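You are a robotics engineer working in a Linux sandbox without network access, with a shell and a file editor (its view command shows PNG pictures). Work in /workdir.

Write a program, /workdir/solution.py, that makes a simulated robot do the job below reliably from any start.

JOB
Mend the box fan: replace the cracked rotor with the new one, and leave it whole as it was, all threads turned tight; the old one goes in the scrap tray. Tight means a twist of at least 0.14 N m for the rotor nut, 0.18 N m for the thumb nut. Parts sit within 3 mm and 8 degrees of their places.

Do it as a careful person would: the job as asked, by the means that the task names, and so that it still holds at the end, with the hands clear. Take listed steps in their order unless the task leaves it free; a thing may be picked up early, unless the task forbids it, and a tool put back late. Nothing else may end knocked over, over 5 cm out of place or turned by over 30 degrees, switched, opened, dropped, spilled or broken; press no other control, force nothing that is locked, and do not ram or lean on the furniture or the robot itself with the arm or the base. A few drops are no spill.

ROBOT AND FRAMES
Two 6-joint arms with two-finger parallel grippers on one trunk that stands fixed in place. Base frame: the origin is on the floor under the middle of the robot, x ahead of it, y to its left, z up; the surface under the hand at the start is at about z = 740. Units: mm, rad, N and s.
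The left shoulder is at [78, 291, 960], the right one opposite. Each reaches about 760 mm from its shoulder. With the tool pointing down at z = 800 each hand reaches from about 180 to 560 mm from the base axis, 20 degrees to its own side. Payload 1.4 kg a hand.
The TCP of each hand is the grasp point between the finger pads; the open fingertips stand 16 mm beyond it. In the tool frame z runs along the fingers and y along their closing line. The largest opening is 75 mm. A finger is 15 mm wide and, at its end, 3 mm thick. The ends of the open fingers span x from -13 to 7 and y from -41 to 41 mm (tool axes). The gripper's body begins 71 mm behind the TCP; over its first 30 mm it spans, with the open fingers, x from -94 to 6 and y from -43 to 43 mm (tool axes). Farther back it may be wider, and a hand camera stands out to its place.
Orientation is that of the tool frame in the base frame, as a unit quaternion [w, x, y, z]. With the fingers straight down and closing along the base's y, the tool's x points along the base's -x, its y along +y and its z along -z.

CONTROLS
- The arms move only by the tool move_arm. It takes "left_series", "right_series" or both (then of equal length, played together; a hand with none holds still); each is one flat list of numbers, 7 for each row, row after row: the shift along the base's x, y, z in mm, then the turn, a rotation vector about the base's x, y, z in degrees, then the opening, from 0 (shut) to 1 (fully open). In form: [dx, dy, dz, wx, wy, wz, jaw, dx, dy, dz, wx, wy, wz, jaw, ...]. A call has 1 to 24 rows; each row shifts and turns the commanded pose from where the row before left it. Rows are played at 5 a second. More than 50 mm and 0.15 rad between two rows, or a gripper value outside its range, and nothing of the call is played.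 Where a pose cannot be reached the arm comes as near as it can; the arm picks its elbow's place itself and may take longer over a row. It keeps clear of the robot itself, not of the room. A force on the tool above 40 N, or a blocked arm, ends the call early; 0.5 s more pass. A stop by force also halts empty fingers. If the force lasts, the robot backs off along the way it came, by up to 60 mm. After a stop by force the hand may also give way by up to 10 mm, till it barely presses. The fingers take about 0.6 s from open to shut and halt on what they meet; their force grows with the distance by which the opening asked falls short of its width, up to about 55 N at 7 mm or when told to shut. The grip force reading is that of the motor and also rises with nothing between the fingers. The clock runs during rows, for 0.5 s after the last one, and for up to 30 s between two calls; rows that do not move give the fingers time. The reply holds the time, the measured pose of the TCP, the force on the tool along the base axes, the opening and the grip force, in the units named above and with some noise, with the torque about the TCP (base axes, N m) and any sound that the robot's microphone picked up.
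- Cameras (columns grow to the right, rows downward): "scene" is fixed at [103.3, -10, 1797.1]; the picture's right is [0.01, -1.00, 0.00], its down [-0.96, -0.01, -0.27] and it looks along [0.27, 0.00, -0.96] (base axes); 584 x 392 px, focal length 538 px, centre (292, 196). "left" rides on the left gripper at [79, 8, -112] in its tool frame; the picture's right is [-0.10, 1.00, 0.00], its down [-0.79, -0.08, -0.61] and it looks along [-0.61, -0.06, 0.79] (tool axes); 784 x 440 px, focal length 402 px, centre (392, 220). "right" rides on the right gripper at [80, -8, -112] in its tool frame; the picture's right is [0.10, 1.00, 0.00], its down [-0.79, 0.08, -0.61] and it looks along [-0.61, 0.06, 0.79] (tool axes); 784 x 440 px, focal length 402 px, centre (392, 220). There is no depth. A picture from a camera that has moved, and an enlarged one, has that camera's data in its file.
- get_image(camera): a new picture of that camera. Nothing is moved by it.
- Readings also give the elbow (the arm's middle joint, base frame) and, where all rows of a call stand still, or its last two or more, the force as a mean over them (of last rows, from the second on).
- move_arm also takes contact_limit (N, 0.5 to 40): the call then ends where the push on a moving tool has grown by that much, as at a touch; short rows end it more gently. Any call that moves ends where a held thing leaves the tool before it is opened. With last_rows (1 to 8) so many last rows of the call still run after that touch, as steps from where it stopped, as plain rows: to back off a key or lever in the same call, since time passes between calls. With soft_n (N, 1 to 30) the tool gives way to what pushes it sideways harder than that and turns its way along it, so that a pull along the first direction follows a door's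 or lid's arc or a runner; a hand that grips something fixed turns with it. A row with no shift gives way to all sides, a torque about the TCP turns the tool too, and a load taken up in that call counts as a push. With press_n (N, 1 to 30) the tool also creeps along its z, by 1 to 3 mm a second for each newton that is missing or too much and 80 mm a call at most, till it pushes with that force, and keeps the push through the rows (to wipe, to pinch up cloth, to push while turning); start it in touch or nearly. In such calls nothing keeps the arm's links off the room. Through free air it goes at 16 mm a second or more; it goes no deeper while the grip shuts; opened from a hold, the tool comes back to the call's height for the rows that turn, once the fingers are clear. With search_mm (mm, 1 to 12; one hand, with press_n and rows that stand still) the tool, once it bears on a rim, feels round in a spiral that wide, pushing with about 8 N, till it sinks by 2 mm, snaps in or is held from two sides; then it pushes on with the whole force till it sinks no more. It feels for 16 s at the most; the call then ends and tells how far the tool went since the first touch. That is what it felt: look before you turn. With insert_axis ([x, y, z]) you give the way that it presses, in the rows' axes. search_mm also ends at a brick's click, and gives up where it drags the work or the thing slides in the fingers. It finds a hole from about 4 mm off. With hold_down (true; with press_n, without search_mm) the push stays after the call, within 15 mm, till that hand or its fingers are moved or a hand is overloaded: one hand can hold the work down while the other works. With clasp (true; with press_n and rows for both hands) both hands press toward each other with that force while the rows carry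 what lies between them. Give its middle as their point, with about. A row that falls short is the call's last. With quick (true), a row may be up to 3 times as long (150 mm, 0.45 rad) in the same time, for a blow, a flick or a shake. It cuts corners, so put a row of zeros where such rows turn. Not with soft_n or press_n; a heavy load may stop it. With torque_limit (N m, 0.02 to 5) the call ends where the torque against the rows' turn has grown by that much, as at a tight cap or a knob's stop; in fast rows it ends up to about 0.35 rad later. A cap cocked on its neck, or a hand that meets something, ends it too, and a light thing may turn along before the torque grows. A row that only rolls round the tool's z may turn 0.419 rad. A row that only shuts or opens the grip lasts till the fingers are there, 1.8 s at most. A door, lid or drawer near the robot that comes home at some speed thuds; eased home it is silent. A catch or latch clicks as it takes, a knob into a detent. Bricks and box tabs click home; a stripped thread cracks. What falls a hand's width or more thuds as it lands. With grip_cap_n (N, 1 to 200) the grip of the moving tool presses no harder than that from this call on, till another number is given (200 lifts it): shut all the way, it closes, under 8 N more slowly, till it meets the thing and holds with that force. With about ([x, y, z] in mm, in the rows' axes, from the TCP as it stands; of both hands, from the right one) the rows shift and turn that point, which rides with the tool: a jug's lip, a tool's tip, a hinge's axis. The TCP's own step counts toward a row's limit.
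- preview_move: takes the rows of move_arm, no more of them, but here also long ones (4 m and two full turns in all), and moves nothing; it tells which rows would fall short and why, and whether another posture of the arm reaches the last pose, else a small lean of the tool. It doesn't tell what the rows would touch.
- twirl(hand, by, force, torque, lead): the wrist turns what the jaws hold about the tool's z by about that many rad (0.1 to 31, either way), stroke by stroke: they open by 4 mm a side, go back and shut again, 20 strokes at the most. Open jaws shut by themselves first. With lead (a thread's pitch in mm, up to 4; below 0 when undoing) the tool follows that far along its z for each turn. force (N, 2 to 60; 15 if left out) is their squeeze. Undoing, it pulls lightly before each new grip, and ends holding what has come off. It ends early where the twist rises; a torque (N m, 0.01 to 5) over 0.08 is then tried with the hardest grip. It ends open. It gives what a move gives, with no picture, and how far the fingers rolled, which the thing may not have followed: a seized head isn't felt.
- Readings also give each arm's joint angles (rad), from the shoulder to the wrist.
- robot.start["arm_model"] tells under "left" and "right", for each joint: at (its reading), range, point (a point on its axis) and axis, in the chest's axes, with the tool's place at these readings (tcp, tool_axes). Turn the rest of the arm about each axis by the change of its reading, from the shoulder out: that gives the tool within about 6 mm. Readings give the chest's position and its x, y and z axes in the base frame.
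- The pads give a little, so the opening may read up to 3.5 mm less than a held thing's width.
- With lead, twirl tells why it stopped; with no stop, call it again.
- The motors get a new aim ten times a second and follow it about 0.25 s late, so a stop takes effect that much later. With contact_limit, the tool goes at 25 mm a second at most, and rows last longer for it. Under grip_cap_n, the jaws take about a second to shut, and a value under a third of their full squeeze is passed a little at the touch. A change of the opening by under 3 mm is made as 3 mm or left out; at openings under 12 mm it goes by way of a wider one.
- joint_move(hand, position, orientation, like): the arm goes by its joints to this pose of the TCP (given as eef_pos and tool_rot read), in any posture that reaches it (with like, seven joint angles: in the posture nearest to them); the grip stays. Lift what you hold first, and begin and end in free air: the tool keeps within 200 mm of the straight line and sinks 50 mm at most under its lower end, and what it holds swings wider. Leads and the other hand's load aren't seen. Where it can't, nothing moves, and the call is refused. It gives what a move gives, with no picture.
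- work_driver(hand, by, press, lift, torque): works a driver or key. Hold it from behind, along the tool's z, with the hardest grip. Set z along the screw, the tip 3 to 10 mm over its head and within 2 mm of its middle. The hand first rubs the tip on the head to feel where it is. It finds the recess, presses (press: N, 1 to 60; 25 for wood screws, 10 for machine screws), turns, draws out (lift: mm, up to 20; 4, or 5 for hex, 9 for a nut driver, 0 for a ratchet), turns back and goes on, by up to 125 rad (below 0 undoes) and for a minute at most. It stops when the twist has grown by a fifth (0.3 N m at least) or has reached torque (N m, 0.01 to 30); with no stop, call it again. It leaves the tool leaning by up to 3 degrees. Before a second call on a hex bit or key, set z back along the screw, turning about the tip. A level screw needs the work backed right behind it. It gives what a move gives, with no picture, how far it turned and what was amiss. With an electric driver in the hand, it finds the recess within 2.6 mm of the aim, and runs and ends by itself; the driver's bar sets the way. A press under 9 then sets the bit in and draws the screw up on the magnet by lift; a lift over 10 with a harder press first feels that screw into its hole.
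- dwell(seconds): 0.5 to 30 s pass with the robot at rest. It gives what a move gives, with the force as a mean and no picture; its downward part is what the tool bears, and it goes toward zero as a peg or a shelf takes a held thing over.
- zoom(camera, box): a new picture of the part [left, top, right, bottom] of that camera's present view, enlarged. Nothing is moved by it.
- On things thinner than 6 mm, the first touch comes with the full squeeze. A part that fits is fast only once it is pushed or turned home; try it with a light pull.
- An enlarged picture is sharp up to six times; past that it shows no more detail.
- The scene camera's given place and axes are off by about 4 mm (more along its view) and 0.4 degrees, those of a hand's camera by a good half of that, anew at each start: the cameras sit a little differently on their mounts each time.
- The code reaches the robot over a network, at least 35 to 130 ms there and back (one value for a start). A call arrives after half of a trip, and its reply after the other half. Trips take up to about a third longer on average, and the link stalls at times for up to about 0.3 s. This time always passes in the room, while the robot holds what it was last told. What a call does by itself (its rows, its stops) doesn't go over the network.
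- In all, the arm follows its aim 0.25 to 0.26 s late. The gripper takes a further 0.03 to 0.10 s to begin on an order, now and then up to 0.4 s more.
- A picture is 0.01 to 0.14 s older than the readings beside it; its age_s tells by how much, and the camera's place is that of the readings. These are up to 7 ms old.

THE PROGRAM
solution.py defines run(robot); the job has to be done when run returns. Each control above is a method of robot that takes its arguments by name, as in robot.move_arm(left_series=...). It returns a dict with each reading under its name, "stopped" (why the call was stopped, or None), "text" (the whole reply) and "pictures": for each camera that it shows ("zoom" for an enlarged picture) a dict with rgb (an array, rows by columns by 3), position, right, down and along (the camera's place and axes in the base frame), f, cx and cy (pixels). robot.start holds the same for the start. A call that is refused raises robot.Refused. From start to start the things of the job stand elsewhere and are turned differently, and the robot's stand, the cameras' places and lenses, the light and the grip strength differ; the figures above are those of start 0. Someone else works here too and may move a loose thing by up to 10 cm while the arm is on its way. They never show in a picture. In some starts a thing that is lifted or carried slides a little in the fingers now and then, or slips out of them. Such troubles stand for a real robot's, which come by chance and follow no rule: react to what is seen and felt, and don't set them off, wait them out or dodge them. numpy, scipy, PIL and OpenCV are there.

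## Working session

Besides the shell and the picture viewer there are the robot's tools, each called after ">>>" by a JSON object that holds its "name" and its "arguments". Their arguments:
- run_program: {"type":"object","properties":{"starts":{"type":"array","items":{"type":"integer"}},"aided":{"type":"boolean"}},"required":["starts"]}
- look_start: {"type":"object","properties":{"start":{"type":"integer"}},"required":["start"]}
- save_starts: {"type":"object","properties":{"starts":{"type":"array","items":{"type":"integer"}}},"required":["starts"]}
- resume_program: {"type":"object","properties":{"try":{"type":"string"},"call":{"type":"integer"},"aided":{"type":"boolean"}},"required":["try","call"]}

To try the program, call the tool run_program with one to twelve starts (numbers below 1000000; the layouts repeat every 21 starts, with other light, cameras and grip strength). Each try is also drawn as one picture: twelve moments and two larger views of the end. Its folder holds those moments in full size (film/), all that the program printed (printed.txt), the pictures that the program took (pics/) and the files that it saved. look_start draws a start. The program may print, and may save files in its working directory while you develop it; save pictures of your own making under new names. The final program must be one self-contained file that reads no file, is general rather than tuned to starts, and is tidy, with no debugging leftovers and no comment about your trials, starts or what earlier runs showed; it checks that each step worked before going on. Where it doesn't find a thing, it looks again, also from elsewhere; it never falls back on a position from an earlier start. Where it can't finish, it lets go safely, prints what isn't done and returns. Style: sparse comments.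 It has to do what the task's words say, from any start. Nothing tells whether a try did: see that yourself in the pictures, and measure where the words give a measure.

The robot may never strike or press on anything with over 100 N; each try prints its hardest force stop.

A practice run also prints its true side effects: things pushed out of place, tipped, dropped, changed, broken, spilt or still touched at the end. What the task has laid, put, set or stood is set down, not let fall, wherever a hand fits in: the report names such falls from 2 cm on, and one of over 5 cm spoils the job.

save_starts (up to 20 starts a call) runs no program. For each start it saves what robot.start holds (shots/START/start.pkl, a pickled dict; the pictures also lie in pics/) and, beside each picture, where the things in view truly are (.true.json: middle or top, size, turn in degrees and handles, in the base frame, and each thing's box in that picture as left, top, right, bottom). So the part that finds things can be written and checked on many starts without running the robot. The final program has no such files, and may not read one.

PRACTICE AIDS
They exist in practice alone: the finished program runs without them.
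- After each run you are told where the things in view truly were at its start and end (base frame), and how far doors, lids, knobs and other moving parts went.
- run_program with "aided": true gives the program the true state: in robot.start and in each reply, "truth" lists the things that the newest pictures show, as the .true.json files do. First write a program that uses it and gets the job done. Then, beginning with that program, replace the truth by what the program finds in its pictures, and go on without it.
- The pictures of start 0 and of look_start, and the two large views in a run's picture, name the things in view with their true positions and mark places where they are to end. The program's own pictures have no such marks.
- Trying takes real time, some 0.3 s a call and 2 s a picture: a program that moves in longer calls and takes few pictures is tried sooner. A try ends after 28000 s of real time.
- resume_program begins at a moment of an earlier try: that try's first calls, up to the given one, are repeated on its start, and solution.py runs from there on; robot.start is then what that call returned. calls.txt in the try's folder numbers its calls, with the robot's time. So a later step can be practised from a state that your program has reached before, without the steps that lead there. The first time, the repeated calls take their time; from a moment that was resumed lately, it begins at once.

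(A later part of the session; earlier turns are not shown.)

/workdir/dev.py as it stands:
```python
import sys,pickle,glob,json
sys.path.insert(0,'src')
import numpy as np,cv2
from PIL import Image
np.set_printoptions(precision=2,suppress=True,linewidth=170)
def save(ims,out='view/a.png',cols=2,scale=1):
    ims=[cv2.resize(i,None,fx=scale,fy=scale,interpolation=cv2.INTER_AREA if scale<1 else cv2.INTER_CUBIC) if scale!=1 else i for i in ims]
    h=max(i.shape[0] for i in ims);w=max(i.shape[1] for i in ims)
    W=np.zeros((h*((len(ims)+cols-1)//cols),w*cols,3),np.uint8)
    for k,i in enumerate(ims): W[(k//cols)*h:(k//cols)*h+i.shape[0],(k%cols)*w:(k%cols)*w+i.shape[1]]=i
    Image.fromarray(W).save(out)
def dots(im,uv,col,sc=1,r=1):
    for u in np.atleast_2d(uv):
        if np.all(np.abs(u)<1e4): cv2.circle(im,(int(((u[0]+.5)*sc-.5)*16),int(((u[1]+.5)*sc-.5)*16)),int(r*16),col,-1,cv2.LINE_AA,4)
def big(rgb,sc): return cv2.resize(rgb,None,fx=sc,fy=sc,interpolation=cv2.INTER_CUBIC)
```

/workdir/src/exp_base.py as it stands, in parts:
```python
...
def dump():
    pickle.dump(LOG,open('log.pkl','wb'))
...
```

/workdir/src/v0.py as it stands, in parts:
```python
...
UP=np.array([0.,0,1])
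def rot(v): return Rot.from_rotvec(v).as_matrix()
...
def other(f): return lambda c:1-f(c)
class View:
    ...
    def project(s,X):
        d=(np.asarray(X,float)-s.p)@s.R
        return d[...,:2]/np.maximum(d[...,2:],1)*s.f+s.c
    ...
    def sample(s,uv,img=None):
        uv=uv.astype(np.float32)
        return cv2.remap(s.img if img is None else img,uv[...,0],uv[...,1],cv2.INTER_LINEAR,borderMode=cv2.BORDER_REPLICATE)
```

View /workdir/view/a.png

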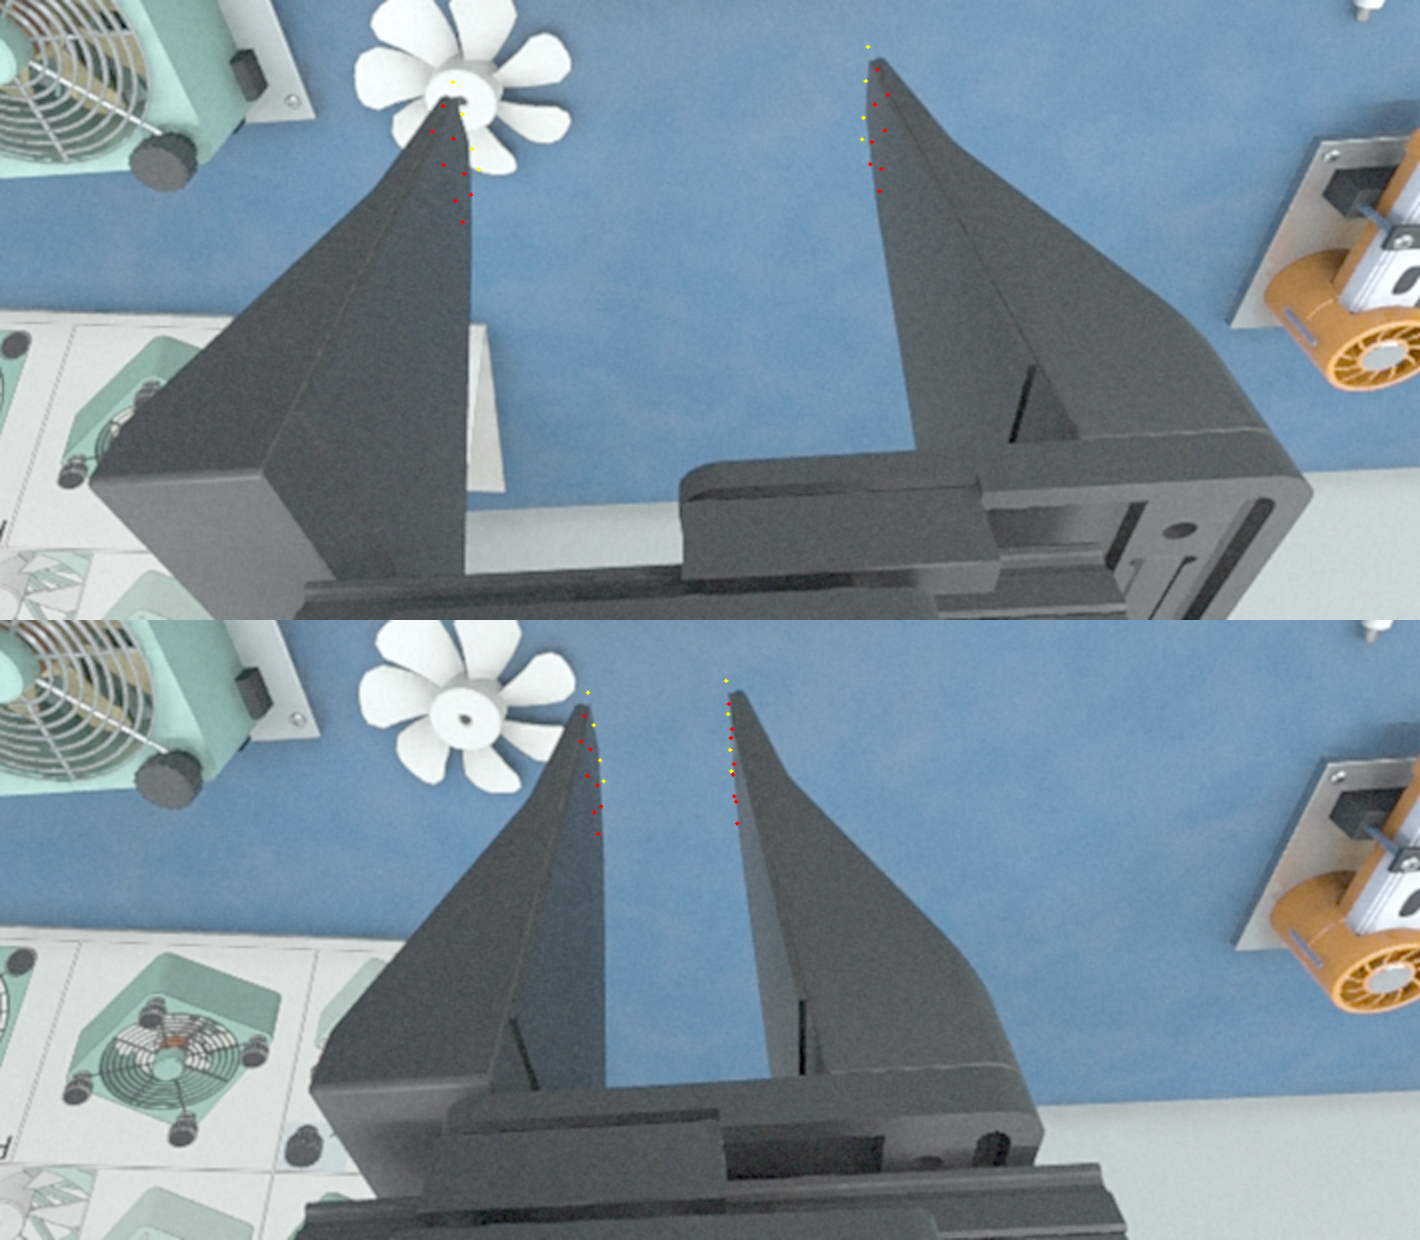

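```bash
cd /workdir; cat >> src/v0.py <<'EOF'
class Edges:
    """Points on 3D edges, with tangent, outward direction and the colours expected on either side."""
    def __init__(s):
        s.X=np.zeros((0,3)); s.T=np.zeros((0,3)); s.O=np.zeros((0,3)); s.kind=np.zeros(0,int); s.kinds=[]
    def add(s,X,T,O,inside,outside,keep=None):
        X=np.asarray(X,float); T=np.broadcast_to(T,X.shape); O=np.broadcast_to(O,X.shape)
        if keep is not None: X,T,O=X[keep],T[keep],O[keep]
        s.X=np.vstack([s.X,X]); s.T=np.vstack([s.T,T]); s.O=np.vstack([s.O,O])
        s.kind=np.concatenate([s.kind,np.full(len(X),len(s.kinds))]); s.kinds.append((inside,outside))
    def line(s,a,b,O,inside,outside,n=20,margin=0.08):
        a,b=np.array(a,float),np.array(b,float)
        t=np.linspace(margin,1-margin,n)[:,None]
        s.add(a+t*(b-a),(b-a)/np.linalg.norm(b-a),np.array(O,float),inside,outside)
    def circle(s,c,r,inside,outside,n=40,sign=1,a0=0,a1=2*np.pi,keep=None):
        a=a0+(np.arange(n)+0.5)/n*(a1-a0)
        O=np.stack([np.cos(a),np.sin(a),0*a],1)
        s.add(np.array(c,float)+r*O,np.cross(UP,O),sign*O,inside,outside,None if keep is None else keep(O))
    def select(s,keep):
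        s.X,s.T,s.O,s.kind=s.X[keep],s.T[keep],s.O[keep],s.kind[keep]; return s
def normals(view,E,R=np.eye(3),t=0):
    X=E.X@R.T+t
    uv=view.project(X); tn=view.project(X+0.1*E.T@R.T)-uv
    tn/=np.linalg.norm(tn,axis=1,keepdims=True)+1e-12
    n=np.stack([tn[:,1],-tn[:,0]],1)
    n*=np.sign(((view.project(X+0.1*E.O@R.T)-uv)*n).sum(1))[:,None]
    return uv,n
def find_edges(view,E,uv,n,reach,free=None):
    """For each point, the offset along its normal of the best edge, and that edge's strength."""
    k=np.arange(-reach-4,reach+5); tn=np.stack([-n[:,1],n[:,0]],1)
    at=uv[:,None]+k[None,:,None]*n[:,None]
    P=sum(view.sample(at+j*tn[:,None]) for j in (-1.5,-0.5,0.5,1.5))/4
    m=len(k)-8
    cut=lambda o:P[:,4+o:4+o+m]
    cin,cout=(cut(-2)+cut(-3))/2,(cut(2)+cut(3))/2
    step=cout-cin; size=np.linalg.norm(step,axis=-1); unit=step/(size[...,None]+1e-6)
    g=[((cut(o+1)-cut(o-1))*unit).sum(-1) for o in (-1,0,1)]
    score=np.minimum(g[1],size)*((g[1]>=g[0])&(g[1]>g[2]))
    score=np.minimum(score,60+0.1*score)
    for i,(a,b) in enumerate(E.kinds):
        j=E.kind==i
        if j.any(): score[j]*=a(cin[j])*b(cout[j])
    c=at[:,4:4+m]
    score*=(c[...,0]>4)&(c[...,0]<view.w-5)&(c[...,1]>4)&(c[...,1]<view.h-5)
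    if free is not None: score*=view.sample(c,free)>0.99
    best=np.argmax(score*np.exp(-0.5*(k[4:4+m]/(0.8*reach+0.5))**2),1); i=np.arange(len(uv))
    a,b,d=(x[i,best] for x in g)
    sub=np.clip(0.5*(a-d)/np.minimum(a-2*b+d,-1e-6),-0.6,0.6)
    return k[4+best]+sub,score[i,best]
def fit(view,E,R,t,sigma,reaches=(8,4,2,2),pivot=None,free=None,least=8):
    """Refine the pose (R, t) of model E. sigma: prior of turn (rad) and shift (mm), about pivot."""
    R0,t0=R,np.array(t,float); pivot=t0 if pivot is None else pivot
    W=np.diag(1/np.asarray(sigma,float)**2); x=np.zeros(6)
    def pose(x):
        Q=rot(x[:3]); return Q@R0,Q@(t0-pivot)+pivot+x[3:]
    for reach in reaches:
        R,t=pose(x); uv,n=normals(view,E,R,t)
        off,score=find_edges(view,E,uv,n,reach,free)
        ok=score>least; goal=uv+off[:,None]*n
        X,goal,n=E.X[ok],goal[ok],n[ok]
        def res(x):
            R,t=pose(x); return ((view.project(X@R.T+t)-goal)*n).sum(1)
        for it in range(4):
            r=res(x); h=[1e-4]*3+[1e-2]*3
            J=np.stack([(res(x+np.eye(6)[i]*h[i])-r)/h[i] for i in range(6)],1)
            c=max(0.5,reach/(2+it))
            w=1/(1+(r/c)**2)**2/max(1,reach/2)**2/1.5**2
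            H=J.T@(J*w[:,None])+W
            x=x-np.linalg.solve(H,J.T@(w*r)+W@x)
    r=res(x); R,t=pose(x)
    return dict(R=R,t=t,x=x,cov=np.linalg.inv(H),r=r,ok=ok,goal=goal,n=n,good=int((np.abs(r)<1).sum()))
EOF
cat > fing.py <<'EOF'
from dev import *
from v0 import *
from scipy.optimize import least_squares
def quat(q): return Rot.from_quat([q[1],q[2],q[3],q[0]]).as_matrix()
groups=[]
for s in (8,5,10,0):
    L=pickle.load(open(f'runs/005_start{s}/log.pkl','rb'))
    for side in ('left','right'):
        groups.append((side,[(e['pic'],e['open'],e['p'],e['R']) for e in L if e['tag']=='fingers' and e['side']==side and e['open']>5]))
for s in range(40):
    if s in (8,5,10,0): continue
    d=pickle.load(open(f'shots/{s}/start.pkl','rb'))
    for side in ('left','right'): groups.append((side,[(d['pictures'][side],d[side+'_opening'],np.array(d[side+'_eef_pos']),quat(d[side+'_tool_rot']))]))
# nominal mount
for side in ('left','right'):
    ps=[];Rs=[]
    for s in (8,5,10,0):
        for e in pickle.load(open(f'runs/005_start{s}/log.pkl','rb')):
            if e['side']==side: v=View(e['pic']); ps.append(e['R'].T@(v.p-e['p'])); Rs.append(e['R'].T@v.R)
    print(side,np.mean(ps,0),np.std(ps,0)); print(np.array2string(Rot.from_matrix(Rs).mean().as_matrix(),precision=4))
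    if side=='left': MP,MR=np.mean(ps,0),Rot.from_matrix(Rs).mean().as_matrix()
def toolview(pic,side):
    v=View(pic); v.p=MP.copy(); v.R=MR.copy()
    if side=='right':
        M=np.diag([1,-1,1]); v.p=M@MP; v.R=M@MR@np.diag([-1,1,1])
    return v
v=toolview(groups[4][1][0][0],'left')
def bp(u,ax,val):
    u=np.array(u)/2+[60,130]; d=v.R@np.append((u-v.c)/v.f,1); return v.p+d*(val-v.p[ax])/d[ax]
h=37.5
V=[bp(u,0,6)+[0,h,0] for u in [(444,99),(378,188),(112,440)]]+[bp(u,1,-h)+[0,h,0] for u in [(460,100),(470,148),(466,570)]]
V+=[bp(u,0,6)-[0,h,0] for u in [(882,60),(952,143),(1185,315),(1262,430)]]+[bp(u,1,h)-[0,h,0] for u in [(870,65),(866,110),(916,448)]]+[bp(u,0,6)-[0,h,0] for u in [(720,463),(914,451)]]
V=np.array(V); print(V)
SEG=[(0,1,-1,[0,-1,0],12),(1,2,-1,[0,-1,0],25),(3,4,-1,[0,1,0],5),(4,5,-1,[0,1,0],25),(6,7,1,[0,1,0],12),(7,8,1,[0,1,0],20),(8,9,1,[0,1,0],10),(10,11,1,[0,-1,0],5),(11,12,1,[0,-1,0],25),(13,14,1,[0,0,1],12),(0,3,-1,[1,0,1],2),(6,10,1,[1,0,1],2)]
def model(V,op,side):
    E=Edges(); M=np.array([1,1 if side=='left' else -1,1])
    for a,b,sg,O,n in SEG:
        o=np.array([0,sg*op/2,0]); E.line((V[a]+o)*M,(V[b]+o)*M,np.array(O)*M,is_dark,other(is_dark),n,0.15 if n>2 else 0.35)
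    return E
views=[[ (toolview(p,side),op) for p,op,_,_ in g] for side,g in groups]
xs=np.zeros((len(groups),6)); SG=np.array([0.005]*3+[1.5]*3); V0=V.copy()
def pose(x): return rot(x[:3]),x[3:]
CP=np.array([79.5,0,-111])
for it,reach in enumerate([22,14,10,6,4,3,3,2,2]):
    nv=V.size; S=np.eye(nv)/10**2; b=(V-V0).ravel()/10**2; keep=[]; allr=[]
    for gi,((side,_),vs) in enumerate(zip(groups,views)):
        Js=[];Jv=[];rs=[]
        for vw,op in vs:
            def pts(V,x):
                Q=rot(x[:3]); return (model(V,op,side).X-CP)@Q.T+CP+x[3:]
            E=model(V,op,side); Q=rot(xs[gi,:3]); uv,n=normals(vw,E,Q,CP-Q@CP+xs[gi,3:])
            off,sc=find_edges(vw,E,uv,n,reach); ok=sc>10
            f=lambda V,x:(vw.project(pts(V,x))*n).sum(1)[ok]
            f0=f(V,xs[gi]); rs.append(-off[ok])
            Js.append(np.stack([(f(V,xs[gi]+np.eye(6)[i]*1e-4)-f0)/1e-4 for i in range(6)],1))
            Jv.append(np.stack([(f(V+np.eye(nv)[i].reshape(V.shape)*1e-3,xs[gi])-f0)/1e-3 for i in range(nv)],1))
        r=np.concatenate(rs);A=np.vstack(Js);B=np.vstack(Jv); w=1/(1+(r/max(.6,reach/2.5))**2)**2/max(1,reach/3)**2; allr.append(r)
        Hx=A.T@(A*w[:,None])+np.diag(1/SG**2); Hxv=A.T@(B*w[:,None]); gx=A.T@(w*r)+xs[gi]/SG**2
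        Hi=np.linalg.inv(Hx); S+=B.T@(B*w[:,None])-Hxv.T@Hi@Hxv; b+=B.T@(w*r)-Hxv.T@Hi@gx; keep.append((Hi,Hxv,gx))
    dv=-np.linalg.solve(S,b) if it>0 else np.zeros(nv); V=V+dv.reshape(V.shape)
    for gi,(Hi,Hxv,gx) in enumerate(keep): xs[gi]-=Hi@(gx+Hxv@dv)
    r=np.concatenate(allr); print(reach,len(r),np.median(np.abs(r)),np.mean(np.abs(r)<1))
print(V); print('mean',xs.mean(0)*[57,57,57,1,1,1],'sd',xs.std(0)*[57,57,57,1,1,1]); print(xs[:8]*[57,57,57,1,1,1])
pickle.dump((V,SEG,MP,MR),open('fing.pkl','wb'))
ims=[]
for gi,k in ((0,0),(3,2)):
    vw,op=views[gi][k]; Q=rot(xs[gi,:3]); im=big(vw.rgb,2); dots(im,vw.project((model(V,op,groups[gi][0]).X-CP)@Q.T+CP+xs[gi,3:]),(255,0,0),2,1.2); ims.append(im[260:])
save(ims,cols=1)
EOF
time python3 fing.py
```

```text
left [  79.27    7.79 -110.96] [0.58 0.83 0.24]
[[-0.0973 -0.7871 -0.6092]
 [ 0.9953 -0.077  -0.0596]
 [-0.     -0.6121  0.7908]]
right [  79.58   -7.73 -111.32] [0.21 0.24 0.2 ]
[[ 0.0977 -0.7869 -0.6093]
 [ 0.9952  0.0773  0.0597]
 [ 0.0001 -0.6122  0.7907]]
[[  6.    -1.67  12.81]
 [  6.    -6.64 -12.5 ]
 [  6.   -25.14 -56.61]
 [  3.58   0.    16.05]
 [ -5.8    0.    13.79]
 [-49.31   0.   -45.5 ]
 [  6.     1.79  13.46]
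 [  6.     6.62 -12.49]
 [  6.    22.5  -48.46]
 [  6.    22.3  -63.6 ]
 [  4.56   0.    14.53]
 [ -5.45   0.    15.26]
 [-38.4    0.   -34.64]
 [  6.   -31.03 -63.89]
 [  6.   -11.49 -63.76]]
22 14418 3.631796434521675 0.16021639617145236
14 14476 1.0441792253404856 0.4772727272727273
10 14449 0.185547336935997 0.9383348328604055
6 14422 0.1290658339858055 0.9763555678824019
4 14413 0.09882573783397675 0.9848053840283078
3 14389 0.08500977605581284 0.9879074292862603
3 14390 0.07855390384793282 0.9882557331480195
2 14358 0.07715274021029472 0.9914333472628499
2 14359 0.07585154473781586 0.9909464447384916
[[  5.75  -2.55  16.14]
 [  5.88  -7.33 -11.34]
 [  6.29 -25.74 -56.36]
 [  4.26  -0.3   17.07]
 [ -7.8    0.57  13.35]
 [-55.31  -2.45 -40.03]
 [  5.45   2.75  16.74]
 [  6.13   7.38 -11.88]
 [  5.71  23.47 -49.1 ]
 [  3.53  25.14 -62.87]
 [  3.45   0.46  18.37]
 [ -9.55  -0.33  11.5 ]
 [-45.08   1.85 -28.63]
 [  7.83 -31.02 -64.37]
 [  7.67 -11.47 -64.25]]
mean [ 0.    0.    0.01 -0.01  0.09  0.  ] sd [0.12 0.14 0.09 2.04 1.16 2.34]
[[ 0.02  0.01 -0.2   0.3  -0.48 -2.12]
 [ 0.09 -0.18 -0.21 -3.5  -1.03  4.39]
 [ 0.03  0.09 -0.06  3.99  1.29 -2.91]
 [-0.01 -0.05  0.04 -2.85 -1.87 -0.09]
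 [ 0.07 -0.2  -0.01  0.27 -0.24 -0.22]
 [ 0.02  0.08 -0.02 -0.09 -0.44  1.7 ]
 [ 0.11  0.17 -0.16  2.39  0.77 -3.38]
 [ 0.06 -0.04 -0.07 -0.64  0.84 -0.7 ]]
real	0m39.321s
user	0m36.473s
sys	0m1.473s
```

View /workdir/view/a.png

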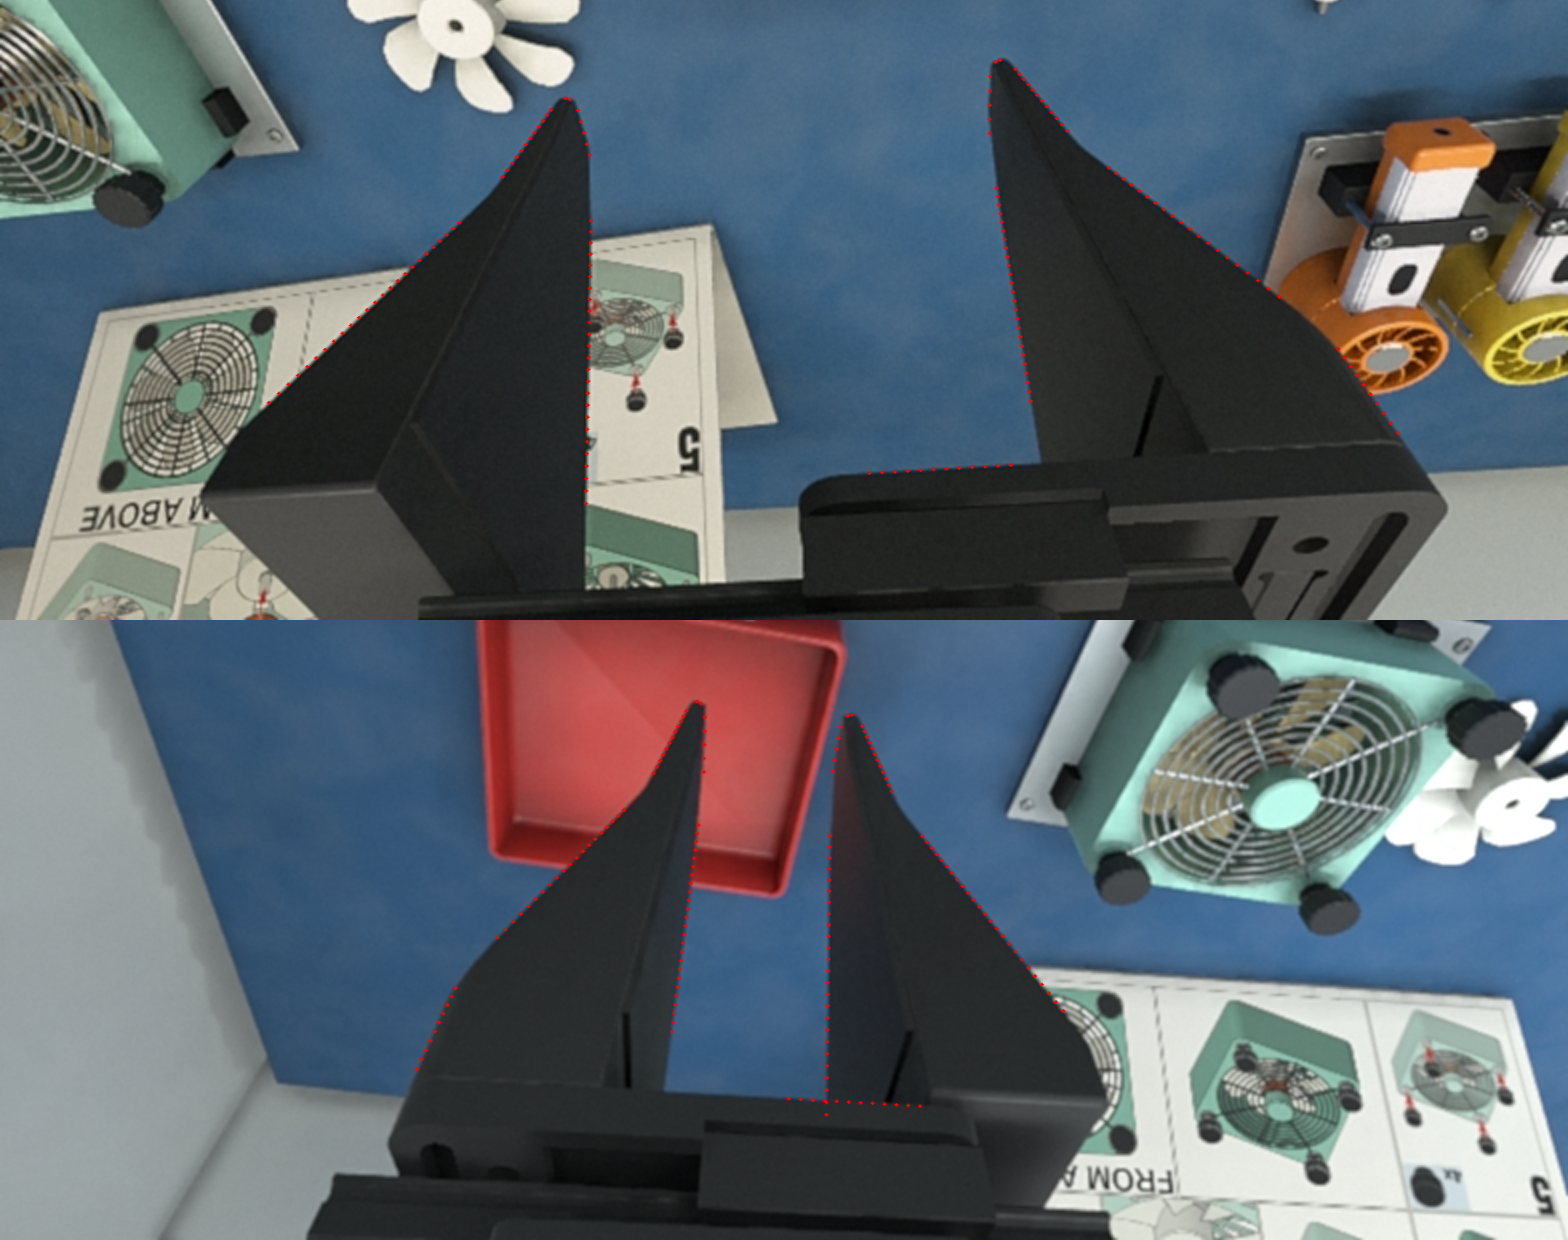

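```bash
cd /workdir; cat >> src/v0.py <<'EOF'
MOUNT_P=np.array([79.27,7.79,-110.96])
MOUNT_R=Rot.from_matrix([[-0.0973,-0.7871,-0.6092],[0.9953,-0.077,-0.0596],[0,-0.6121,0.7908]]).as_matrix()
FINGER=np.array([[5.75,-2.55,16.14],[5.88,-7.33,-11.34],[6.29,-25.74,-56.36],[4.26,-0.3,17.07],[-7.8,0.57,13.35],[-55.31,-2.45,-40.03],
 [5.45,2.75,16.74],[6.13,7.38,-11.88],[5.71,23.47,-49.1],[3.53,25.14,-62.87],[3.45,0.46,18.37],[-9.55,-0.33,11.5],[-45.08,1.85,-28.63],[7.83,-31.02,-64.37],[7.67,-11.47,-64.25]])
FSEG=[(0,1,[0,-1,0],12),(1,2,[0,-1,0],25),(3,4,[0,1,0],5),(4,5,[0,1,0],25),(6,7,[0,1,0],12),(7,8,[0,1,0],20),(8,9,[0,1,0],10),(10,11,[0,-1,0],5),(11,12,[0,-1,0],25),(13,14,[0,0,1],12),(0,3,[1,0,1],2),(6,10,[1,0,1],2)]
def finger_points(op,sg):
    V=FINGER.copy(); V[:6,1]-=op/2; V[6:,1]+=op/2
    return V*[1,sg,1]
def finger_edges(op,sg):
    E=Edges(); V=finger_points(op,sg)
    for a,b,O,n in FSEG: E.line(V[a],V[b],np.array(O)*[1,sg,1],is_dark,other(is_dark),n,0.15 if n>2 else 0.35)
    return E
def nominal_mount(sg):
    M=np.diag([1,sg,1]); return M@MOUNT_P,M@MOUNT_R@np.diag([sg,1,1])
def fit_mount(pic,op,sg):
    v=View(pic); v.p,v.R=nominal_mount(sg)
    F=fit(v,finger_edges(op,sg),np.eye(3),np.zeros(3),[0.003]*3+[2.5]*3,(22,14,8,4,2,2),pivot=v.p)
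    return F['R'].T@(v.p-F['t']),F['R'].T@v.R,F
def finger_mask(view,mount,op,sg):
    p,R=view.p,view.R; view.p,view.R=mount
    V=finger_points(op,sg); uv=view.project(V)
    base=view.project([[6,-200,-62],[6,200,-62],[6,200,-100],[6,-200,-100]]); view.p,view.R=p,R
    m=np.ones((view.h,view.w),np.uint8)
    for idx in ([2,1,0,3,4,5],[9,8,7,6,10,11,12]):
        P=uv[idx]; P=np.vstack([P,[P[-1,0],9000],[P[0,0],9000]]).astype(np.int32)
        cv2.fillPoly(m,[P],0); cv2.polylines(m,[P],True,0,9)
    cv2.fillPoly(m,[base.astype(np.int32)],0)
    return m.astype(np.float32)
DIM=dict(px=80.,py=95.,pz=748.,half=70.,corner=10.,top=800.,hole=62.,nr=12.3,nz=822.5,knob=14.,kz=814.)
CORN=np.array([[1,1],[-1,1],[-1,-1],[1,-1]])
def hidden(X,eye,nuts,D):
    d=eye-X; h=np.zeros(len(X),bool)
    at=lambda z:X[:,:2]+d[:,:2]*((z-X[:,2])/d[:,2])[:,None]
    for z in np.linspace(750,D['top'],8): h|=(X[:,2]<z-1)&(np.abs(at(z)).max(1)<D['half']+1)
    for k in nuts:
        for z,r in ((803,9),(808,9),(812,14),(817,14),(823,14)): h|=(X[:,2]<z-3)&(np.linalg.norm(at(z)-57*CORN[k],axis=1)<r)
    return h
def fan_edges(eye,nuts,guard,D=DIM):
    E=Edges(); h,r,top=D['half'],D['corner'],D['top']
    for O in ([1,0,0],[0,1,0],[-1,0,0],[0,-1,0]):
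        O=np.array(O,float); T=np.cross(UP,O); a,b=(D['px'],D['py']) if O[0] else (D['py'],D['px'])
        z=D['pz'] if eye@O<a else 740.
        E.line(O*a-T*b+UP*z,O*a+T*b+UP*z,O,other(is_blue),is_blue,30,0.03)
        E.line(O*h-T*(h-r)+UP*top,O*h+T*(h-r)+UP*top,O,is_green,is_green if eye@O>h+8 else other(is_green),40,0.01)
    for k,c in enumerate(CORN):
        a=k*np.pi/2; cc=np.append(c*(h-r),top)
        E.circle(cc,r,is_green,anything,6,1,a,a+np.pi/2)
        d=eye[:2]-cc[:2]; L=np.linalg.norm(d)
        if L>r+10:
            for sg in (-1,1):
                b=np.arctan2(d[1],d[0])+sg*np.arccos(r/L); O=np.array([np.cos(b),np.sin(b),0])
                n0=len(E.X); E.line(cc+r*O-UP*40,cc+r*O,O,is_green,other(is_green),10)
                if not (O[:2]*c>0).all(): E.O[n0:]=0
    if not guard: E.circle([0,0,top],D['hole'],is_green,anything,90,-1)
    else: E.circle([0,0,D['kz']],D['knob'],is_green,anything,30)
    for k in nuts: E.circle(np.append(57*CORN[k],D['nz']),D['nr'],is_dark,other(is_dark),32,keep=lambda O:O[:,:2]@(eye[:2]-57*CORN[k])<D['nr'])
    return E
def fan_patches(eye,nuts):
    g=np.arange(-66,67,6.); X=np.array([[x,y,800] for x in g for y in g if np.hypot(x,y)>66 and np.hypot(max(abs(x)-60,0),max(abs(y)-60,0))<8])
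    t=np.linspace(-1,1,15); sides=[];plate=[];table=[]
    for O in ([1,0,0],[0,1,0],[-1,0,0],[0,-1,0]):
        O=np.array(O,float); T=np.cross(UP,O); a,b=(80,95) if O[0] else (95,80)
        if eye@O>75: sides+=[O*70+T*55*u+UP*z for u in t for z in (775,792)]
        plate+=[O*(a-4)+T*(b-4)*u+UP*748 for u in t]
        table+=[O*(a+m)+T*(b+m)*u+UP*740 for u in t for m in (6,14)]
        if eye@O<70: table+=[O*75+T*70*u+UP*800 for u in t if np.abs(((O*75+T*70*u+UP*800-eye)*(eye[2]-748)/(eye[2]-800)+eye)@O)>a+3]
    out=[]
    for P,f in ((X,is_green),(plate,is_pale),(table,is_blue)):
        P=np.array(P); P=P[~hidden(P,eye,nuts,DIM)]
        if f is is_green and sides: P=np.vstack([P,sides])
        out.append((P,f))
    if len(nuts): out.append((np.array([[*(57*CORN[k]+o),823] for k in nuts for o in np.vstack([5*CORN,[[0,0]]])]),is_dark))
    return out
def coarse(view,patches,centre,free,span,rolls=(0,),scales=(1,),step=4):
    """Turn and shift the camera to where the coloured patches match best."""
    small=cv2.resize(view.img,None,fx=1/step,fy=1/step,interpolation=cv2.INTER_AREA)
    seen=cv2.resize(free,small.shape[1::-1],interpolation=cv2.INTER_AREA)
    n=int(span/step); pad=2*n+1
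    maps=[np.pad((f(small)-0.45)*seen,pad) for P,f in patches]
    best=(-1e9,); p0,R0=view.p,view.R; ax=(centre-p0)/np.linalg.norm(centre-p0)
    for roll in rolls:
        for sc in scales:
            view.R=rot(ax*roll)@R0; view.p=centre+(p0-centre)*sc; S=np.zeros((pad,pad))
            for (P,f),m in zip(patches,maps):
                for u,v in np.round((view.project(P)+.5)/step-.5).astype(int)+pad-n:
                    if 0<=u<=m.shape[1]-pad and 0<=v<=m.shape[0]-pad: S+=m[v:v+pad,u:u+pad]
            j,i=np.unravel_index(S.argmax(),S.shape)
            if S.max()>best[0]: best=(S.max(),view.p,view.R,np.array([i-n,j-n])*step)
    _,view.p,view.R,d=best
    b=np.append((view.project(centre)+d-view.c)/view.f,1); b=view.R@b/np.linalg.norm(b)
    view.R=rot(np.cross(b,ax))@view.R
    return best[0]
def fit_fan(view,free,nuts,guard,span=70,D=DIM):
    c=np.array([0,0,790.])
    if span:
        coarse(view,fan_patches(view.p,nuts),c,free,span,np.radians([-6,-3,0,3,6]),(0.94,1,1.06))
        coarse(view,fan_patches(view.p,nuts),c,free,12,np.radians([-2,-1,0,1,2]),(0.97,0.985,1,1.015,1.03))
    for reaches in ((14,10,6,4),(4,2,2)):
        E=fan_edges(view.p,nuts,guard,D); keep=~hidden(E.X,view.p,nuts,D)&(np.abs(E.O).sum(1)>0); E.select(keep)
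        F=fit(view,E,np.eye(3),np.zeros(3),[0.05]*3+[10]*3,reaches,pivot=c,free=free)
        view.p,view.R=F['R'].T@(view.p-F['t']),F['R'].T@view.R
    F['E']=E; F['keep']=keep
    return F
EOF
cat > fanfit.py <<'EOF'
from dev import *
from v0 import *
import time
ims=[];out=[]
for s in (8,5,10,0):
    L=pickle.load(open(f'runs/005_start{s}/log.pkl','rb'))
    c=np.array([t['centre'] for t in L[0]['truth'] if t['name']=='box fan case'][0])*[1,1,0]
    for side,sg in (('left',1),('right',-1)):
        ms=[fit_mount(e['pic'],e['open'],sg) for e in L if e['tag']=='fingers' and e['side']==side and e['open']>5]
        print(s,side,*[m[0] for m in ms]); mp=np.mean([m[0] for m in ms],0); mR=ms[0][1]
        for e in [e for e in L if e['tag']=='fan' and e['side']==side]:
            t0=time.time(); v=View(e['pic']); v.p=e['p']+e['R']@mp-c; v.R=e['R']@mR
            free=finger_mask(v,(mp,mR),e['open'],sg)
            F=fit_fan(v,free,range(4),True)
            R=v.R@mR.T; p=v.p-R@mp+c
            print('  ',e['p']-c,'dp',p-e['p'],'dR',np.degrees(Rot.from_matrix(R@e['R'].T).as_rotvec()),F['good'],len(F['r']),'%.2f'%np.median(np.abs(F['r'])),np.sqrt(np.diag(F['cov']))*[57,57,57,1,1,1],'%.2fs'%(time.time()-t0))
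            im=big(v.rgb,1.5); uv=v.project(F['E'].X); dots(im,uv[~F['ok']],(0,0,255),1.5);dots(im,uv[F['ok']][np.abs(F['r'])<1],(255,255,0),1.5); dots(im,uv[F['ok']][np.abs(F['r'])>=1],(255,0,0),1.5); ims.append(im[:480,250:1000]); out.append((v,F,free))
pickle.dump(out,open('/tmp/fits.pkl','wb')) if 0 else None
save(ims[::8],cols=2)
EOF
python3 fanfit.py
```

```text
8 left [  79.05    7.87 -108.91] [  78.83    7.97 -108.77] [  79.13    8.03 -108.96]
   [-69.8  -0.7 930.8] dp [ 2.91  8.49 -0.57] dR [ 1.86  3.   -2.01] 193 254 0.19 [0.21 0.25 0.17 0.26 0.16 0.44] 0.10s
   [-57.9  57.7 871.4] dp [ 1.72  9.75 -1.64] dR [ 1.78  2.78 -2.18] 188 211 0.15 [0.19 0.15 0.12 0.14 0.16 0.22] 0.13s
   [-50.9 -48.7 867.6] dp [ -0.71  16.67 -11.71] dR [ 2.69  3.22 -2.4 ] 201 217 0.14 [0.16 0.15 0.11 0.15 0.11 0.2 ] 0.17s
   [ -2.4  20.4 857.6] dp [ 1.12  9.97 -2.79] dR [ 1.57  2.36 -1.94] 159 181 0.18 [0.16 0.23 0.13 0.16 0.1  0.19] 0.13s
   [ -1.   78.8 858.3] dp [3.69 9.45 0.63] dR [ 3.52  2.54 -1.76] 143 176 0.25 [0.19 0.31 0.19 0.16 0.19 0.43] 0.11s
   [-31.6  22.4 877.7] dp [ 2.18  9.29 -3.04] dR [ 1.45  2.89 -1.81] 142 165 0.12 [0.26 0.22 0.15 0.17 0.12 0.21] 0.17s
8 right [  82.99   -7.12 -115.21] [  82.77   -7.04 -114.9 ] [  82.73   -7.04 -114.43]
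   [-71.4  -1.2 930.7] dp [-2.38  0.17  3.17] dR [ 1.8   1.73 -2.28] 213 264 0.21 [0.23 0.25 0.18 0.29 0.16 0.45] 0.15s
   [-58.1  56.4 870.9] dp [-2.73 -1.29  1.56] dR [ 1.77  1.56 -2.41] 202 216 0.16 [0.18 0.17 0.11 0.18 0.12 0.24] 0.14s
   [-58.5 -57.6 869.8] dp [-1.71  0.65  1.83] dR [ 1.26  0.98 -2.75] 208 228 0.15 [0.17 0.15 0.12 0.17 0.12 0.23] 0.12s
   [ -1.   -1.  860.5] dp [-2.47  0.02  0.49] dR [ 0.93  0.87 -2.52] 155 184 0.31 [0.19 0.25 0.16 0.17 0.12 0.23] 0.09s
   [ -0.4 -55.3 860.3] dp [-3.71 -0.05 -0.61] dR [ 1.39  0.9  -2.28] 185 205 0.19 [0.18 0.27 0.13 0.12 0.2  0.32] 0.12s
   [-30.6  -0.5 878.5] dp [ 1.11 -2.02  2.25] dR [ 2.37  1.45 -2.5 ] 159 197 0.24 [0.22 0.24 0.14 0.13 0.12 0.25] 0.15s
5 left [  75.23    6.44 -108.13] [  75.28    6.44 -108.1 ] [  75.21    6.43 -108.08]
   [-68.1  -1.4 931.8] dp [-1.03 -4.2  -1.72] dR [ 0.25 -1.22 -2.84] 238 260 0.21 [0.19 0.21 0.14 0.25 0.14 0.39] 0.12s
   [-54.7  58.8 868.6] dp [-0.58 -1.55 -1.47] dR [ 0.63 -1.26 -2.73] 196 217 0.15 [0.17 0.17 0.12 0.17 0.12 0.22] 0.12s
   [-57.1 -46.9 871.3] dp [-0.76 -2.85 -2.77] dR [-0.19 -1.38 -3.03] 192 215 0.14 [0.15 0.17 0.11 0.17 0.11 0.2 ] 0.14s
   [ -0.8  11.  858.1] dp [-0.92  0.28 -2.67] dR [-0.17 -1.54 -2.79] 140 164 0.26 [0.17 0.2  0.13 0.16 0.12 0.2 ] 0.15s
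   [ -1.   67.9 861. ] dp [ 1.92 -1.8  -1.84] dR [ 0.13 -1.52 -2.6 ] 145 169 0.10 [0.2  0.25 0.15 0.11 0.25 0.3 ] 0.15s
   [-31.2  13.  877.3] dp [-1.33 -1.23 -1.76] dR [ 0.08 -1.02 -2.66] 148 177 0.22 [0.31 0.21 0.18 0.15 0.15 0.24] 0.14s
5 right [  82.12   -5.93 -110.85] [  82.21   -5.9  -110.88] [  82.14   -5.92 -110.81]
   [-69.8  -2.7 929.8] dp [ 0.59 -0.38  2.21] dR [-0.4  -0.25  5.08] 224 273 0.20 [0.19 0.23 0.15 0.27 0.17 0.4 ] 0.14s
   [-56.9  55.7 871.1] dp [-0.52 -0.5  -0.37] dR [-0.42 -0.55  4.84] 191 211 0.15 [0.16 0.18 0.11 0.19 0.11 0.21] 0.15s
   [-58.4 -57.3 869.8] dp [0.65 0.45 0.8 ] dR [-1.3  -0.2   4.78] 208 225 0.20 [0.18 0.17 0.13 0.2  0.13 0.25] 0.14s
   [ -1.9   0.7 860.4] dp [ 2.22  1.29 -0.13] dR [-1.27 -0.73  4.56] 158 186 0.33 [0.18 0.24 0.15 0.15 0.14 0.22] 0.10s
   [ -2.3 -57.6 859.7] dp [ 2.67  3.23 -0.2 ] dR [-0.75 -0.33  4.99] 177 200 0.13 [0.2  0.26 0.13 0.1  0.2  0.27] 0.14s
   [-29.   -0.7 879.4] dp [-1.56  0.17 -0.13] dR [-0.44  0.01  4.74] 174 210 0.22 [0.17 0.2  0.12 0.11 0.11 0.24] 0.15s
10 left [  79.18    8.05 -110.66] [  79.27    8.07 -110.65] [  79.26    8.1  -110.6 ]
   [-70.5  -1.5 931. ] dp [ 3.01  1.74 -0.22] dR [1.79 0.89 1.34] 209 251 0.27 [0.21 0.24 0.17 0.28 0.17 0.44] 0.13s
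   [-56.2  55.5 869.4] dp [ 1.74  3.18 -0.36] dR [1.96 0.83 1.31] 193 210 0.16 [0.17 0.18 0.11 0.18 0.12 0.22] 0.16s
   [-57.2 -57.8 870.3] dp [ 3.04  4.35 -2.35] dR [1.39 0.5  1.11] 199 222 0.16 [0.16 0.16 0.11 0.17 0.11 0.21] 0.15s
   [ -0.6   0.7 859. ] dp [ 2.6   5.21 -2.67] dR [1.1  0.57 1.31] 154 176 0.23 [0.17 0.2  0.12 0.14 0.11 0.19] 0.25s
   [ -1.   58.5 859.5] dp [2.9  4.44 0.73] dR [3.02 1.16 1.2 ] 148 193 0.20 [0.17 0.29 0.15 0.13 0.14 0.38] 0.20s
   [-29.8   1.7 878. ] dp [ 4.07  4.97 -2.61] dR [1.5  0.64 1.78] 153 179 0.23 [0.27 0.22 0.17 0.15 0.14 0.27] 0.17s
10 right [  79.32   -7.37 -112.71] [  79.27   -7.38 -112.66] [  79.19   -7.37 -112.58]
   [-70.    1.4 931.6] dp [ 1.87 -3.3  -0.35] dR [-1.72  0.35  2.36] 224 245 0.18 [0.23 0.23 0.15 0.27 0.15 0.43] 0.17s
   [-57.6  58.2 871.8] dp [ 2.83 -6.33 -1.47] dR [-1.33  0.21  2.3 ] 198 213 0.13 [0.17 0.18 0.11 0.18 0.11 0.23] 0.23s
   [-58.1 -56.1 870.4] dp [ 1.49 -5.04 -0.02] dR [-1.93  0.52  2.15] 201 223 0.14 [0.17 0.16 0.12 0.17 0.13 0.23] 0.19s
   [ -0.5   1.  860.3] dp [ 2.92 -4.28 -0.86] dR [-2.09 -0.06  1.97] 161 182 0.27 [0.19 0.24 0.15 0.13 0.14 0.22] 0.24s
   [ -1.6 -56.5 858.9] dp [ 2.21 -3.58 -1.  ] dR [-1.69  0.48  2.42] 149 173 0.08 [0.22 0.29 0.15 0.11 0.23 0.3 ] 0.20s
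   [-29.9  -0.6 878.1] dp [ 0.83 -5.89 -1.94] dR [-1.03  0.54  2.3 ] 148 172 0.16 [0.19 0.21 0.14 0.17 0.12 0.24] 0.14s
0 left [  76.74    6.87 -107.71] [  76.79    6.9  -107.73] [  76.71    6.9  -107.74]
   [-71.2  -1.2 931. ] dp [5.12 6.82 0.76] dR [2.56 2.53 1.96] 203 268 0.18 [0.21 0.25 0.17 0.25 0.15 0.42] 0.14s
   [-56.9  58.  869.7] dp [ 3.44  7.95 -0.08] dR [2.33 2.41 1.92] 196 209 0.12 [0.17 0.17 0.11 0.15 0.12 0.2 ] 0.15s
   [-56.6 -55.6 870.6] dp [ 5.98 10.21 -1.53] dR [2.11 1.87 1.79] 206 225 0.13 [0.16 0.15 0.1  0.15 0.11 0.2 ] 0.16s
   [  1.    1.  858.8] dp [ 4.13  9.7  -2.02] dR [1.62 2.1  1.88] 148 165 0.18 [0.17 0.21 0.13 0.14 0.11 0.19] 0.14s
   [ -0.6  58.5 858.7] dp [3.47 9.39 0.87] dR [3.39 2.76 2.04] 145 184 0.24 [0.17 0.35 0.17 0.15 0.15 0.38] 0.16s
   [-30.8   1.7 878.5] dp [ 6.08  9.37 -2.96] dR [2.3  2.47 2.17] 152 166 0.15 [0.25 0.24 0.16 0.15 0.14 0.25] 0.16s
0 right [  79.94   -8.67 -110.2 ] [  80.02   -8.66 -110.26] [  79.97   -8.68 -110.23]
   [-68.7   0.3 929.9] dp [ 0.54 -4.34  0.19] dR [-0.51  1.18  0.85] 222 262 0.23 [0.24 0.23 0.18 0.27 0.17 0.41] 0.14s
   [-57.8  57.1 871.2] dp [ 1.96 -6.28 -1.77] dR [-0.51  0.9   0.63] 197 214 0.15 [0.16 0.17 0.11 0.17 0.11 0.21] 0.14s
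   [-57.6 -56.2 867.6] dp [ 0.28 -4.88 -0.27] dR [-0.81  1.23  0.6 ] 201 222 0.15 [0.16 0.17 0.12 0.18 0.13 0.23] 0.15s
   [ -0.1  -0.7 858.6] dp [ 1.54 -4.91 -1.17] dR [-1.25  1.13  0.51] 153 182 0.30 [0.19 0.21 0.14 0.14 0.12 0.2 ] 0.16s
   [ -1.3 -57.8 858.1] dp [ 0.14 -4.2  -1.87] dR [-0.74  1.08  0.79] 147 172 0.07 [0.2  0.26 0.15 0.1  0.23 0.3 ] 0.17s
   [-30.3  -0.5 878.5] dp [ 1.15 -6.02 -1.5 ] dR [-0.14  1.25  0.54] 156 179 0.21 [0.19 0.23 0.14 0.17 0.13 0.23] 0.17s
```

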